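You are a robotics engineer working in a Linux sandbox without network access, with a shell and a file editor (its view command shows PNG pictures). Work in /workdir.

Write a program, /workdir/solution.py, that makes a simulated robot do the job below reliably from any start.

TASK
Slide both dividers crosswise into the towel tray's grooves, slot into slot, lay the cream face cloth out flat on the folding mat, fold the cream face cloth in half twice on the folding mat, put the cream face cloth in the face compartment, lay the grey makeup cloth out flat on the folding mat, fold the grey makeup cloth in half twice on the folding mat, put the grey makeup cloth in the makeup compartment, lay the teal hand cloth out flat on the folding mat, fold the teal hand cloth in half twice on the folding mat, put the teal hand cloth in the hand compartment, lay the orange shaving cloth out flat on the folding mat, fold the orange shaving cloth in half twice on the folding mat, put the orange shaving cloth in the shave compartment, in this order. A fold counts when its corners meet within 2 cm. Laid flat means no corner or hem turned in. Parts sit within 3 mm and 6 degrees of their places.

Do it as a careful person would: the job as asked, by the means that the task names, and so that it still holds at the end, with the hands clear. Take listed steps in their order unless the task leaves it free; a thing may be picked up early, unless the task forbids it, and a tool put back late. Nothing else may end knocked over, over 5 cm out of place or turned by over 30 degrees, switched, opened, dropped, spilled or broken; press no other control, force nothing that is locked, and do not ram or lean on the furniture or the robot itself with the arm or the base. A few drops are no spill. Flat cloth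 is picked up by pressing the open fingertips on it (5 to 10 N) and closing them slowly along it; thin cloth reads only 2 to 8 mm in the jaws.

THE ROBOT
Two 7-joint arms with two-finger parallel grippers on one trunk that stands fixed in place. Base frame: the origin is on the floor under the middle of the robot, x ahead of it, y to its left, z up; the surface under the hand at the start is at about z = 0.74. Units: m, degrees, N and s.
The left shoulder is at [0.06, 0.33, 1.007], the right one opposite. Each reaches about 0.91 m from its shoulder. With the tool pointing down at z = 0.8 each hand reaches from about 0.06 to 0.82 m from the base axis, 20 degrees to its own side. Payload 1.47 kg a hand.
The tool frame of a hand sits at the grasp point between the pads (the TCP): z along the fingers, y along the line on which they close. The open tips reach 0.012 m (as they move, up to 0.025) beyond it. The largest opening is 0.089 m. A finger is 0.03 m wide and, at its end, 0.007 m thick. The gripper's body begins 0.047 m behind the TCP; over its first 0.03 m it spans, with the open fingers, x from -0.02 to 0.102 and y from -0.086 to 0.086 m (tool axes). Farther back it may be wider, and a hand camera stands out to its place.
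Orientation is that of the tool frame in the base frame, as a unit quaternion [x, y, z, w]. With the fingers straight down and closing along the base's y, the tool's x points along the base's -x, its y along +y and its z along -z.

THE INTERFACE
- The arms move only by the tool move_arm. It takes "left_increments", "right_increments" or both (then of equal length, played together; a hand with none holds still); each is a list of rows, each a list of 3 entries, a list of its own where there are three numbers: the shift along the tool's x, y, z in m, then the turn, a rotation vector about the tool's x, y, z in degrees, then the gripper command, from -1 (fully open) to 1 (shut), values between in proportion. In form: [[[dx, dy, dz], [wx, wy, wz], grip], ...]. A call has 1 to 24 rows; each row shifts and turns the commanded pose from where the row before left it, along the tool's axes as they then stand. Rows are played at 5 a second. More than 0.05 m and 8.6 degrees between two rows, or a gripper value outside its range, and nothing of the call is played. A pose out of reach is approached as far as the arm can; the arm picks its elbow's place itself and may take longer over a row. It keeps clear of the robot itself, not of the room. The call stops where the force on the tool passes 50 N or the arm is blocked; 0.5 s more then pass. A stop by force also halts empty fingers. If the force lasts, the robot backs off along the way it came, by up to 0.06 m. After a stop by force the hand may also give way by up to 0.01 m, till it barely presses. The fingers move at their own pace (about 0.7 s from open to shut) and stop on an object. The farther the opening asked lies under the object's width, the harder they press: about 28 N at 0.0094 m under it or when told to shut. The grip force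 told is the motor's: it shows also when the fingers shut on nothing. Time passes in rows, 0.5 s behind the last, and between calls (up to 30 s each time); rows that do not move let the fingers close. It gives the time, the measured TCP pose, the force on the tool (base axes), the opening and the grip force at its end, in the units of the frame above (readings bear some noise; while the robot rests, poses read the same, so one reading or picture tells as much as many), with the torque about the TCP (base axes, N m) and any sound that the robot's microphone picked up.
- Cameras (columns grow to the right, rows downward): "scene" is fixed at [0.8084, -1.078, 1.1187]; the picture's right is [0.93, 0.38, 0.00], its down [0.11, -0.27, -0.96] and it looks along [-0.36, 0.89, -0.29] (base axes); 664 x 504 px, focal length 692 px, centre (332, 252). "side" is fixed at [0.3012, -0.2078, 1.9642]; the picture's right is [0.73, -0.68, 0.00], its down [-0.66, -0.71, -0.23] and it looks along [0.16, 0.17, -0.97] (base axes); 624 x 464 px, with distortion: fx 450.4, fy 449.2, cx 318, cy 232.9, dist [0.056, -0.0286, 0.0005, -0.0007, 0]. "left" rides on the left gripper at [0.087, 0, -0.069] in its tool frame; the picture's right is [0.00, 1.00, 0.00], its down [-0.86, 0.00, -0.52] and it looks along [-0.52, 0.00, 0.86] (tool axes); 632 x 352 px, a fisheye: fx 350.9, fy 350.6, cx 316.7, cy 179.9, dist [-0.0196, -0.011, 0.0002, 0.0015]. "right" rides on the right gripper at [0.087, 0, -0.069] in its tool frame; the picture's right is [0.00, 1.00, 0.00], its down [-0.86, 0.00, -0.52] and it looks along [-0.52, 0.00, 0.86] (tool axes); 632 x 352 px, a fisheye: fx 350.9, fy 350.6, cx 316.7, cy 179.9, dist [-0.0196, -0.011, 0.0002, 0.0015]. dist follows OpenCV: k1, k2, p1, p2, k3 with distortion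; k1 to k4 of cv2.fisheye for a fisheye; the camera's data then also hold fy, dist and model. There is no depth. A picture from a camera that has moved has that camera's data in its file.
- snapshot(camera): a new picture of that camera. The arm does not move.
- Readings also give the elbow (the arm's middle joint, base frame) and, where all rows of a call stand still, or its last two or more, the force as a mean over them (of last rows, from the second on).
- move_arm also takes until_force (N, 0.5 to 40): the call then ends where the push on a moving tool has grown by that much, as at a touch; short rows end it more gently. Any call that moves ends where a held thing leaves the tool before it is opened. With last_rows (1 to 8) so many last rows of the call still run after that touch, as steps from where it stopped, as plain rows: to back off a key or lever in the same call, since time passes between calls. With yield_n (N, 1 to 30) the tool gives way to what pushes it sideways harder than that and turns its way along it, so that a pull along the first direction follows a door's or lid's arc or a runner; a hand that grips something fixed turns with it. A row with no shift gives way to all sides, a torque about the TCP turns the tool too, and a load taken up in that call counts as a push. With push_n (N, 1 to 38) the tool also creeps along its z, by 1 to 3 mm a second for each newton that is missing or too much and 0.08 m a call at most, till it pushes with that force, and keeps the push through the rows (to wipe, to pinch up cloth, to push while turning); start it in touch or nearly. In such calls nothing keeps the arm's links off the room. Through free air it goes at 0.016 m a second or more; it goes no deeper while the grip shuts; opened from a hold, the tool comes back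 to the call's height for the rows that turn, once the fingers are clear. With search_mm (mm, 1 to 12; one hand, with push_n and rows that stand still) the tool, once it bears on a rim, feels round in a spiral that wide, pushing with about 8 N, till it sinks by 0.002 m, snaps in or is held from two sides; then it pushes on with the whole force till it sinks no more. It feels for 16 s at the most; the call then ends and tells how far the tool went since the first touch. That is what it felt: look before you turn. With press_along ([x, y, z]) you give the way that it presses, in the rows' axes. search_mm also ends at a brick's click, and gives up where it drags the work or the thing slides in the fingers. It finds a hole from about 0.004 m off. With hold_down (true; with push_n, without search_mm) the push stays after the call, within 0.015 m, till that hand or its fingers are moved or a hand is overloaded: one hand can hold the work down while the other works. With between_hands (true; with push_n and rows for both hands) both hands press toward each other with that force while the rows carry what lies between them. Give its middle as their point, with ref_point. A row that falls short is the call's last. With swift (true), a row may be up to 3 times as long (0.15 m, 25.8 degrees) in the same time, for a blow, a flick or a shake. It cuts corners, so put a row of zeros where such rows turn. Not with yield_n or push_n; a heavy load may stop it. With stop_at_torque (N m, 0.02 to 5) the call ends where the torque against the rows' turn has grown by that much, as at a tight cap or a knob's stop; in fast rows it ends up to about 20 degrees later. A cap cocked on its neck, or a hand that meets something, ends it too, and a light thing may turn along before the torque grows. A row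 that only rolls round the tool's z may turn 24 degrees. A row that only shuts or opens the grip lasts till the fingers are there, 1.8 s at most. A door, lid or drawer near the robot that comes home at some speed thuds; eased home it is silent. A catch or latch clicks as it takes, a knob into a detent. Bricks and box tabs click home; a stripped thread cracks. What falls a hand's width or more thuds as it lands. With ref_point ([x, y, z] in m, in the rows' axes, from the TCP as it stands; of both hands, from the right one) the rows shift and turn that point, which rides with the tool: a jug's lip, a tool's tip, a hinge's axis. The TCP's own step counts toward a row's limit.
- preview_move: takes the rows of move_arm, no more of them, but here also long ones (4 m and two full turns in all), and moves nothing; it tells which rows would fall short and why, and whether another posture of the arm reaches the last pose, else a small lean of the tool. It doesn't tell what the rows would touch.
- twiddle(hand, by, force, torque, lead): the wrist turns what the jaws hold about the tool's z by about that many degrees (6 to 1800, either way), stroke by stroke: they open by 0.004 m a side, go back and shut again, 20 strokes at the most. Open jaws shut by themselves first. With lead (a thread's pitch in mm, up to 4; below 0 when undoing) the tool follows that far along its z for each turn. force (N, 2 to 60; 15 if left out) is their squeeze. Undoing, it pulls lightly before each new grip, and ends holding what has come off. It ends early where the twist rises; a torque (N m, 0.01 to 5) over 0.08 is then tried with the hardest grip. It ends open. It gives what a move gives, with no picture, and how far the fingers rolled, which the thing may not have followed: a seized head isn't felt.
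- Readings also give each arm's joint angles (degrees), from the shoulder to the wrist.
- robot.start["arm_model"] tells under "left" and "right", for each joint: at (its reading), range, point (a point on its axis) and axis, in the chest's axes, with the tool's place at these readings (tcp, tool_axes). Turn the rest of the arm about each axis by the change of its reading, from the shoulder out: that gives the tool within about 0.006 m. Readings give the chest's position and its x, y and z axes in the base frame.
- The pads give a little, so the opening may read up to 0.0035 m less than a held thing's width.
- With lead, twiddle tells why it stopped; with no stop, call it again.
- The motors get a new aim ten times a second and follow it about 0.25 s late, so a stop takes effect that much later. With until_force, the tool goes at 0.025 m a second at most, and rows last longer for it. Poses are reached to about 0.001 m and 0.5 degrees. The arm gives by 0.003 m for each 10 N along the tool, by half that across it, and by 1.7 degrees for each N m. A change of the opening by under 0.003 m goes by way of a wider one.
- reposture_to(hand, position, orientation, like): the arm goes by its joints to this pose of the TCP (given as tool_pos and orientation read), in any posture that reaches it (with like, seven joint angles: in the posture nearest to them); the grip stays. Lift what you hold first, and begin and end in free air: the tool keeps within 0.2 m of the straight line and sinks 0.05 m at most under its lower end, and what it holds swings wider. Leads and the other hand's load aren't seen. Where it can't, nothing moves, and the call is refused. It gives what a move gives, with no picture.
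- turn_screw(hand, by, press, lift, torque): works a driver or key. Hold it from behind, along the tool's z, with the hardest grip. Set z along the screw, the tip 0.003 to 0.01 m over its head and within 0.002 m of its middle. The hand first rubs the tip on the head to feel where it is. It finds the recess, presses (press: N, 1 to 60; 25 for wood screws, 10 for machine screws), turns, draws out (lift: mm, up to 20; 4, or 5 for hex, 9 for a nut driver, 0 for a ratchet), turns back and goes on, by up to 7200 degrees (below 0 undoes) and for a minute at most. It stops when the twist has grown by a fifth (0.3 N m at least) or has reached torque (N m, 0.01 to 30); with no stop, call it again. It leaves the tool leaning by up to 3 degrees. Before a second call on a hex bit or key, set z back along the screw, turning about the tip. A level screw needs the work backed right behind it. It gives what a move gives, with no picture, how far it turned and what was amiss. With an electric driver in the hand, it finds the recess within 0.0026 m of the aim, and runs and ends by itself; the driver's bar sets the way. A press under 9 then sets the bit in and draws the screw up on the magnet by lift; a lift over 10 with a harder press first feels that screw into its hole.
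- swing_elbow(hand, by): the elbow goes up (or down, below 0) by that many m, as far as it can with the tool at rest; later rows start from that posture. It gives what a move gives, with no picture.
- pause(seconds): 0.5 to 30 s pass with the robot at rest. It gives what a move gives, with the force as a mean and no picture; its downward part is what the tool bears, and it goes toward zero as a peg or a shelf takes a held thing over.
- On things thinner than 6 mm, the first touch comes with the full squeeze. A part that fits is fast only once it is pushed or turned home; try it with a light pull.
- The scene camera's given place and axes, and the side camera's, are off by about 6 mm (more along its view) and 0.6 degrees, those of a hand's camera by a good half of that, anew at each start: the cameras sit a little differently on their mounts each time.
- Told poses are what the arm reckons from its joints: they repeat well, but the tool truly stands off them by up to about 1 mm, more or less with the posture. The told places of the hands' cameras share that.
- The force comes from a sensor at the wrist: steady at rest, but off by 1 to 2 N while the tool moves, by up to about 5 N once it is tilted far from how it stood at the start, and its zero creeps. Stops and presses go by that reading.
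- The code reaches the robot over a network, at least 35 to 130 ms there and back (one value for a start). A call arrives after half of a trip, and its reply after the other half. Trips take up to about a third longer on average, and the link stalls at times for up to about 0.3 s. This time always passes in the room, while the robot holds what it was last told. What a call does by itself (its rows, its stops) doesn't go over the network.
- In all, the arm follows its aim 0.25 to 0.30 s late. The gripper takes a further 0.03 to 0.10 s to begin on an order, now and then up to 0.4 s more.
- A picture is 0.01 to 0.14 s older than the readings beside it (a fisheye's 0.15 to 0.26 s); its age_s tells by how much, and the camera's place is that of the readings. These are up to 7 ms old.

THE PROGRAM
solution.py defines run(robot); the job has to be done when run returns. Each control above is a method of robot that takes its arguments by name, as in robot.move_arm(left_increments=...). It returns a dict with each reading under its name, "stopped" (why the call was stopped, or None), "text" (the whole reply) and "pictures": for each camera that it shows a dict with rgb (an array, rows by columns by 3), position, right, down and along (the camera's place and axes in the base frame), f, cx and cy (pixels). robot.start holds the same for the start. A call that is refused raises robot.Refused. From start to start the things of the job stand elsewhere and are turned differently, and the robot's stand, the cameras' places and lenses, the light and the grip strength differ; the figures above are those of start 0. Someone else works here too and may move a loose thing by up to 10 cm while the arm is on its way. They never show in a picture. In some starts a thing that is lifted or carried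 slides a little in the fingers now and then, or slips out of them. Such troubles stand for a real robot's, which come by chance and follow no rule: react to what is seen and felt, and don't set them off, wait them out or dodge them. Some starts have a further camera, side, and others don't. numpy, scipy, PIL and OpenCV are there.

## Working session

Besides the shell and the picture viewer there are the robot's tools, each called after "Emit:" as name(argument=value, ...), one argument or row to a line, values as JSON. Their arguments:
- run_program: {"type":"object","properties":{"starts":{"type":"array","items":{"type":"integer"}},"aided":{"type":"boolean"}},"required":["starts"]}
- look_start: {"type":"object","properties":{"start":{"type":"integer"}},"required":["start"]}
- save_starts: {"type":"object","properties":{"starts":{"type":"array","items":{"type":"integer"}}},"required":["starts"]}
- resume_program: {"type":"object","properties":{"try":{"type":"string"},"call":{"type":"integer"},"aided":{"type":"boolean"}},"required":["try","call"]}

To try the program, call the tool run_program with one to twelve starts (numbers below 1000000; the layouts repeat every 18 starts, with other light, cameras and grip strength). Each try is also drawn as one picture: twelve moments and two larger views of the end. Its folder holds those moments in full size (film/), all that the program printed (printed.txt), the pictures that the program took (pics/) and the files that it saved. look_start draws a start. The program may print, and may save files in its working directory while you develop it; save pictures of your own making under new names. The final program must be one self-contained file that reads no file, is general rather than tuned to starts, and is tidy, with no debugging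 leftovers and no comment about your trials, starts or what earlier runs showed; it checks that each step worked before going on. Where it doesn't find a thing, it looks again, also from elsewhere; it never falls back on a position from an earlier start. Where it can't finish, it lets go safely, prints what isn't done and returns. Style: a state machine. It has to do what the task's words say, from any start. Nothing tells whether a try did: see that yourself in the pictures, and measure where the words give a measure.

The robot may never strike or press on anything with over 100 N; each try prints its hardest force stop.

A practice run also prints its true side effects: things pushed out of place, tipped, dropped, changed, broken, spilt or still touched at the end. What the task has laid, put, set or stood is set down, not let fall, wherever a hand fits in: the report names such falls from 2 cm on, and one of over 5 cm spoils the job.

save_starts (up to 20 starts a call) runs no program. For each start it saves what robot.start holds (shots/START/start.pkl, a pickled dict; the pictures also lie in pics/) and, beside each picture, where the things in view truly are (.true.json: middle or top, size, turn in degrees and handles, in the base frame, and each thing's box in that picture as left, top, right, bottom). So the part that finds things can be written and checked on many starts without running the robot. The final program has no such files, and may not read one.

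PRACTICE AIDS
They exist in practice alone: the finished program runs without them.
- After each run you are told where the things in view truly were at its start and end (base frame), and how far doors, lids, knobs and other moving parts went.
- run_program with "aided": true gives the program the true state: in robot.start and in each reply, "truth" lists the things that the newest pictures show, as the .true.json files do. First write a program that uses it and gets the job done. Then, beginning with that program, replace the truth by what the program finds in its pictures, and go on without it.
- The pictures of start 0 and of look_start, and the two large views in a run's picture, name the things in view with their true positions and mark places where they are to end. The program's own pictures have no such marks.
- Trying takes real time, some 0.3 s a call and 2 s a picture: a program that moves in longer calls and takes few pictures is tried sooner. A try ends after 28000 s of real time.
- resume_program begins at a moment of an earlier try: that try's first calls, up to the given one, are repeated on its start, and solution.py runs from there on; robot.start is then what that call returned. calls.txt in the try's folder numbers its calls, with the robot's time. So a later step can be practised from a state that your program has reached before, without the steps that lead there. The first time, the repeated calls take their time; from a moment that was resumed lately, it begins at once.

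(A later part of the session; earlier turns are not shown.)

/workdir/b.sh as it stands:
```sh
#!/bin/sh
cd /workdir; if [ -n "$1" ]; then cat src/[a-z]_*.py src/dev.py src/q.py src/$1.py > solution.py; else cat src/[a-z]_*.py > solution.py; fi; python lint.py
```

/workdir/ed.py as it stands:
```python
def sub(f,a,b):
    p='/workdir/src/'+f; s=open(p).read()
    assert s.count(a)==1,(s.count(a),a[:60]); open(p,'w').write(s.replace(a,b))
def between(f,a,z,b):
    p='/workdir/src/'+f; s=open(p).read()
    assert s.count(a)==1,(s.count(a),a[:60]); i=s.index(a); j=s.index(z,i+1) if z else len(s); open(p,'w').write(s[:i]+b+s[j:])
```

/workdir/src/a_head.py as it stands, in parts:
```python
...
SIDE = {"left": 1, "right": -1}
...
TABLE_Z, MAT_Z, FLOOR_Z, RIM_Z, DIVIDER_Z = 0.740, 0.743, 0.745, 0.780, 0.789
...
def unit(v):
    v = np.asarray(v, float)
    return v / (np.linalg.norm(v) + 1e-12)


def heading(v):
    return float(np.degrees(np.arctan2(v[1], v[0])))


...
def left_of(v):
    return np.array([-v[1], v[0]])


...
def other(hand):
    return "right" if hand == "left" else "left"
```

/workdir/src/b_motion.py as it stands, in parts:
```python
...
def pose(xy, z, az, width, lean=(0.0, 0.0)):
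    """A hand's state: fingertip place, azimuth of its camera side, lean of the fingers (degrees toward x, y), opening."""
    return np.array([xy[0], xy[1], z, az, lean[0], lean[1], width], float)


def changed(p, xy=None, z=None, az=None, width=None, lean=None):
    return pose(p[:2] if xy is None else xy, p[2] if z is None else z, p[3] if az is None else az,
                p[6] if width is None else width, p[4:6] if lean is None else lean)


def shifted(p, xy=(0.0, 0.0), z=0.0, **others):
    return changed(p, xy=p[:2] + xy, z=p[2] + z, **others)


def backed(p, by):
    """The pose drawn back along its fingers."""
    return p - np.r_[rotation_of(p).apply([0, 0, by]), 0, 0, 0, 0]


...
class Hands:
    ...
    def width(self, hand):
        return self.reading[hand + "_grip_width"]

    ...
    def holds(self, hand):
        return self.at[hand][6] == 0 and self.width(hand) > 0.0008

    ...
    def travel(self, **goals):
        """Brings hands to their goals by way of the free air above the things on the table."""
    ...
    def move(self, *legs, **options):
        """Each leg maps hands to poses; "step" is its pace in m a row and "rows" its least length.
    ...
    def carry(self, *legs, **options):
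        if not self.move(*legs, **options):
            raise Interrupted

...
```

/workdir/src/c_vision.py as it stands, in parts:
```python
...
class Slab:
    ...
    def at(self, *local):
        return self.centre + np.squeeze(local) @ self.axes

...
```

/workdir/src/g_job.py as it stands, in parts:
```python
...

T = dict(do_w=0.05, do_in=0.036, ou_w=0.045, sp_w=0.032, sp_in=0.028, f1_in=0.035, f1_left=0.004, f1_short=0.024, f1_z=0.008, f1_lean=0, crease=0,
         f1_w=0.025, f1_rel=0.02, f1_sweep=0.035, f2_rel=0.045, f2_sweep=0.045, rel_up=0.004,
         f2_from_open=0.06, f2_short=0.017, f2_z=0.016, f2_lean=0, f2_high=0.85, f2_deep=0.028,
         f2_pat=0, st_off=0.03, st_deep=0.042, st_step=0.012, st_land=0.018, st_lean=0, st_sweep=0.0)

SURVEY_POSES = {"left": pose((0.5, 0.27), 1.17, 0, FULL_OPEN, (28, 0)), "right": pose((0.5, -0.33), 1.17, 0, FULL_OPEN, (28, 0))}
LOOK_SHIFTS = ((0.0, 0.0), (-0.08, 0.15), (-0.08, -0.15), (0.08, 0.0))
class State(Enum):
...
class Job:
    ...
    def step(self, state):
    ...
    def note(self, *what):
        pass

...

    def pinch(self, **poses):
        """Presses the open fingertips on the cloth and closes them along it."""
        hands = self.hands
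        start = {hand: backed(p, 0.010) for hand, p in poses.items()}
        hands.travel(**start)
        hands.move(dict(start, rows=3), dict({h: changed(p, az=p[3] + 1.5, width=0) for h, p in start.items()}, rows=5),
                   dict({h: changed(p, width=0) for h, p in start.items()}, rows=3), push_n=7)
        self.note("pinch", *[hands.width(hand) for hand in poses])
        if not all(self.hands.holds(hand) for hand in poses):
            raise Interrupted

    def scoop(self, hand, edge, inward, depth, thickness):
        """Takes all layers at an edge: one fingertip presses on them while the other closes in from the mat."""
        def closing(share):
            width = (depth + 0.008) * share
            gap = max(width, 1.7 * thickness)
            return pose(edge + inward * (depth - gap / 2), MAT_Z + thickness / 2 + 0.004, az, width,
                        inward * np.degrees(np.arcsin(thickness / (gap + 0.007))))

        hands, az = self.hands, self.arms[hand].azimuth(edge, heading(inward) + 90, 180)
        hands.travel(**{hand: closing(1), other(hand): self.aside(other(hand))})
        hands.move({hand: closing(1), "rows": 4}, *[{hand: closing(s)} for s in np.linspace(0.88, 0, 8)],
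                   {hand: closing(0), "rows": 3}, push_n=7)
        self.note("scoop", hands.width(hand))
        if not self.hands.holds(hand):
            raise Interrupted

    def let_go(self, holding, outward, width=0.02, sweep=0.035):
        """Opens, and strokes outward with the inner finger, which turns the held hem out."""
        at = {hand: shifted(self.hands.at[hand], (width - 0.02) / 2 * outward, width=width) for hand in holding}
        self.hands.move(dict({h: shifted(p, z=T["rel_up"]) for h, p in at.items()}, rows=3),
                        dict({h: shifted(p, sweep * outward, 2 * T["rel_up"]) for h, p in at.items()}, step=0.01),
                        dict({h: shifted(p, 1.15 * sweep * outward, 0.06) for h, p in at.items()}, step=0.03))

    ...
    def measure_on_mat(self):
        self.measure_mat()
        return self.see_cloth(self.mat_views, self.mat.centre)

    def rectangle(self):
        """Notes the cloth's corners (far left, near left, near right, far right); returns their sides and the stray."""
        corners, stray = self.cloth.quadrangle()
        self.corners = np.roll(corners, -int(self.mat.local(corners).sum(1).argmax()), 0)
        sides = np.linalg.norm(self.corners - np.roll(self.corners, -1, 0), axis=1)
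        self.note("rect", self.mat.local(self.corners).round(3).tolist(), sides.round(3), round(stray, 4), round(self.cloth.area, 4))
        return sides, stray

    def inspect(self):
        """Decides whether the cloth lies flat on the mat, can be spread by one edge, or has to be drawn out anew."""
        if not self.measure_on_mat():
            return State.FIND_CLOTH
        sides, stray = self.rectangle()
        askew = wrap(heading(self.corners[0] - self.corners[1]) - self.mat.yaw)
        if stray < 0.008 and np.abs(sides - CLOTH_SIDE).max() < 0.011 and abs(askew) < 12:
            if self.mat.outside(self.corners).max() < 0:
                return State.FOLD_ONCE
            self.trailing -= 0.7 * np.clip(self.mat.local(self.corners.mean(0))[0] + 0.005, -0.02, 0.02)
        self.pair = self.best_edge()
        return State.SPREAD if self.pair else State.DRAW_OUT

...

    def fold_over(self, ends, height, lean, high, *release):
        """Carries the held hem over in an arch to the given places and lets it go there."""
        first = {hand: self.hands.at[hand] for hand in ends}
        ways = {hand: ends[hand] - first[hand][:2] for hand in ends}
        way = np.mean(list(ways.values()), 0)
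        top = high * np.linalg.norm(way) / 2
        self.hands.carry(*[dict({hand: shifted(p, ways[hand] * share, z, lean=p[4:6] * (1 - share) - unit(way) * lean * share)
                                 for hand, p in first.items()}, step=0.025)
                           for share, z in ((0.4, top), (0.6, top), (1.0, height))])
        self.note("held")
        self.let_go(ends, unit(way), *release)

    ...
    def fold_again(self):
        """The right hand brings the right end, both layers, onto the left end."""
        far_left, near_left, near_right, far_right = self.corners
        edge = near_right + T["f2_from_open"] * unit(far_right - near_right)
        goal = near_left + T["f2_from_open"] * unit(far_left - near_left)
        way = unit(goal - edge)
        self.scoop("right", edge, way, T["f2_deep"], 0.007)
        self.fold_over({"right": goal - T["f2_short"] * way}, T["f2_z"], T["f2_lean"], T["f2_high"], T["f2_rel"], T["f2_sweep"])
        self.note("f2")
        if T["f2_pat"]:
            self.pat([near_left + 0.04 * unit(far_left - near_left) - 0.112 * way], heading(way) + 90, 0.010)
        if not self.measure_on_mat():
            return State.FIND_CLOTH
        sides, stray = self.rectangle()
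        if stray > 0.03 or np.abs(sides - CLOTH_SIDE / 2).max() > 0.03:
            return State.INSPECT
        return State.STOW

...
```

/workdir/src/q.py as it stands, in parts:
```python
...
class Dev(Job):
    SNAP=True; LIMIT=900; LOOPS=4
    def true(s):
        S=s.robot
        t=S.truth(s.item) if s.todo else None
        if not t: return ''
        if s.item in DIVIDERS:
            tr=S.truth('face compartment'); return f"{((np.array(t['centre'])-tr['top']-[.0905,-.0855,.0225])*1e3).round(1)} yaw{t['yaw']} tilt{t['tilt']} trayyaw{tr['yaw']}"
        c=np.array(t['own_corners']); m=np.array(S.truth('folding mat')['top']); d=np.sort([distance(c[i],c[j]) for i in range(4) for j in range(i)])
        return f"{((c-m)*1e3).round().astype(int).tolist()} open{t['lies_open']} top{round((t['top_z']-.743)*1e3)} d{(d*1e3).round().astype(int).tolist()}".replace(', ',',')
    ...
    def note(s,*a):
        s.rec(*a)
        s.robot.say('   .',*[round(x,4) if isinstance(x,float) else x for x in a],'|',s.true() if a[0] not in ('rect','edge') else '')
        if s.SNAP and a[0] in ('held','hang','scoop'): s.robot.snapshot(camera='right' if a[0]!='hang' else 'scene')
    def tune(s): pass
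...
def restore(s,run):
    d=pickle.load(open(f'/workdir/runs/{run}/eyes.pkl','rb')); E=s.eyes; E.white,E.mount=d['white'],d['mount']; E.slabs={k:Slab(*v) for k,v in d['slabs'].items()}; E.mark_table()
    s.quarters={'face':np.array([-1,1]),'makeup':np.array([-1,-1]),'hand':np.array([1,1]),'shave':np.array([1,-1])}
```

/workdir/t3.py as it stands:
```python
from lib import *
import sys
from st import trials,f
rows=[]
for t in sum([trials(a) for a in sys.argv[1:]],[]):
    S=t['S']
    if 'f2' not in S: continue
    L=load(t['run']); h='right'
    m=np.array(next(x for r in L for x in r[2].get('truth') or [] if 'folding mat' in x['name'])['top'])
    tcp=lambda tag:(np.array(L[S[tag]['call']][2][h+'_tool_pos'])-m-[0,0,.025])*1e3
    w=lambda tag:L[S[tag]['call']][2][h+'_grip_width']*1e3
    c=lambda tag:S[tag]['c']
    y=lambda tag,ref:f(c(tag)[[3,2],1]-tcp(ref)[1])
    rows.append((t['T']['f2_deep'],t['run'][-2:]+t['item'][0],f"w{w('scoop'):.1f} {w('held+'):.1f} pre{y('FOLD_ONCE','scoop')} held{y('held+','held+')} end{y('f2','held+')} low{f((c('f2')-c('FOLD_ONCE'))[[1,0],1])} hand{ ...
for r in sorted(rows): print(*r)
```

```bash
cd /workdir
python - <<'EOF'
from ed import *
between('g_job.py','    def pinch(self, **poses):','    def scoop(','''    def pinch(self, inward=np.zeros(2), **poses):
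        """Presses the open fingertips on the cloth and closes them along it; the inward one, if named, stays put."""
        hands = self.hands
        start = {hand: backed(p, 0.010) for hand, p in poses.items()}
        shut = {hand: shifted(p, inward * (p[6] - 0.005) / 2, width=0) for hand, p in start.items()}
        hands.travel(**start)
        hands.move(dict(start, rows=3), dict({h: changed(p, az=p[3] + 1.5) for h, p in shut.items()}, rows=5),
                   dict(shut, rows=3), push_n=7)
        self.note("pinch", *[hands.width(hand) for hand in poses])
        if not all(self.hands.holds(hand) for hand in poses):
            raise Interrupted

''')
between('g_job.py','    def fold_over(','        if not self.measure_on_mat():\n            return State.FIND_CLOTH\n        sides, stray = self.rectangle()\n        if stray > 0.02','''    def fold_over(self, ends, layers):
        """Carries the held hem over in an arch to the given places, lets it go there and smooths it out."""
        first = {hand: self.hands.at[hand] for hand in ends}
        ways = {hand: ends[hand] - first[hand][:2] for hand in ends}
        way = np.mean(list(ways.values()), 0)
        top = 0.425 * np.linalg.norm(way)
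        self.hands.carry(*[dict({hand: shifted(p, ways[hand] * share, z, lean=p[4:6] * (1 - share))
                                 for hand, p in first.items()}, step=0.025)
                           for share, z in ((0.4, top), (0.6, top), (1.0, T["f_z"] * layers))])
        self.note("held")
        self.let_go(ends, unit(way), 0.045, 0.0)
        self.note("free")
        self.smooth({hand: end - T["sm_back"] * unit(way) for hand, end in ends.items()}, unit(way), layers)

    def smooth(self, pins, outward, layers):
        """Pins the layers with one fingertip, so that they can't shift, and strokes the hem flat with the other."""
        def opening(width, z=0.0, **pace):
            lean = outward * np.degrees(np.arcsin(T["sm_h"] / (width + 0.007)))
            return dict({hand: pose(pin + outward * width / 2, MAT_Z + 0.0029 * layers + T["sm_h"] / 2 + z,
                                    self.hands.at[hand][3], width, lean) for hand, pin in pins.items()}, **pace)

        self.hands.move(opening(0.01, 0.05, rows=2), opening(0.01, 0.015, rows=2), opening(0.01, rows=2), opening(0.01),
                        *[opening(width) for width in np.linspace(0.01, 0.085, 10)], opening(0.085, rows=2),
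                        opening(0.085, 0.015), opening(0.085, 0.06))

    def fold_once(self):
        """Both hands bring the far corners onto the near ones."""
        far_left, near_left, near_right, far_right = self.corners
        poses, ends = {}, {}
        for hand, far, near in (("left", far_left, near_left), ("right", far_right, near_right)):
            outward, way = SIDE[hand] * unit(far_left - far_right), unit(near - far)
            poses[hand] = pose(far - T["f1_in"] * outward + 0.016 * way, MAT_Z, heading(outward), T["f1_w"])
            ends[hand] = near - T["f1_in"] * outward - T["f1_short"] * way - T["f1_left"] * left_of(way)
        self.pinch(way, **poses)
        self.fold_over(ends, 2)
        self.note("f1")
''')
between('g_job.py','        self.fold_over({"right": goal','        if not self.measure_on_mat():\n            return State.FIND_CLOTH\n        sides, stray = self.rectangle()\n        if stray > 0.03','''        self.fold_over({"right": goal - (T["f2_deep"] - T["f2_on"]) * way}, 4)
        self.note("f2")
''')
between('g_job.py','T = dict(','SURVEY_POSES =','''T = dict(do_w=0.05, do_in=0.036, ou_w=0.045, sp_w=0.032, sp_in=0.028, f1_in=0.035, f1_left=0.004, f1_short=0.028, f_z=0.004,
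         f1_w=0.026, rel_up=0.004, sm_back=0.05, sm_h=0.0045,
         f2_from_open=0.06, f2_on=0.016, f2_deep=0.036,
         st_off=0.045, st_deep=0.05, st_step=0.012, st_land=0.018, st_lean=0, st_sweep=0.0)


''')
EOF
sed -i "s/a\[0\] in ('held','hang','scoop')/a[0] in s.SNAP/; s/SNAP=True/SNAP=('held','scoop','free','f1','f2','laid')/" src/q.py
cat > src/x2.py <<'EOF'
class Exp(Dev):
    def run(s):
        restore(s,'018_start3010'); s.todo=['cream']; H=s.hands
        st=State.INSPECT
        for k in range(4): st=s.step(st)
EOF
./b.sh x2
```

```text
built ok 1458 lines
```

```bash
cd /workdir && ls src && wc -l src/*
```

```text
a_head.py
b_motion.py
base0.py
c_vision.py
d_eyes.py
dev.py
e_outline.py
g_job.py
kin.py
p1.py
p2.py
p3.py
p4.py
p5.py
p6.py
p7.py
p8.py
q.py
x1.py
x2.py
x3.py
   74 src/a_head.py
  233 src/b_motion.py
   64 src/base0.py
  187 src/c_vision.py
  172 src/d_eyes.py
   32 src/dev.py
   54 src/e_outline.py
  657 src/g_job.py
   43 src/kin.py
   12 src/p1.py
   34 src/p2.py
   65 src/p3.py
   38 src/p4.py
   24 src/p5.py
   42 src/p6.py
   19 src/p7.py
   22 src/p8.py
   44 src/q.py
    3 src/x1.py
    5 src/x2.py
    6 src/x3.py
 1830 total
```

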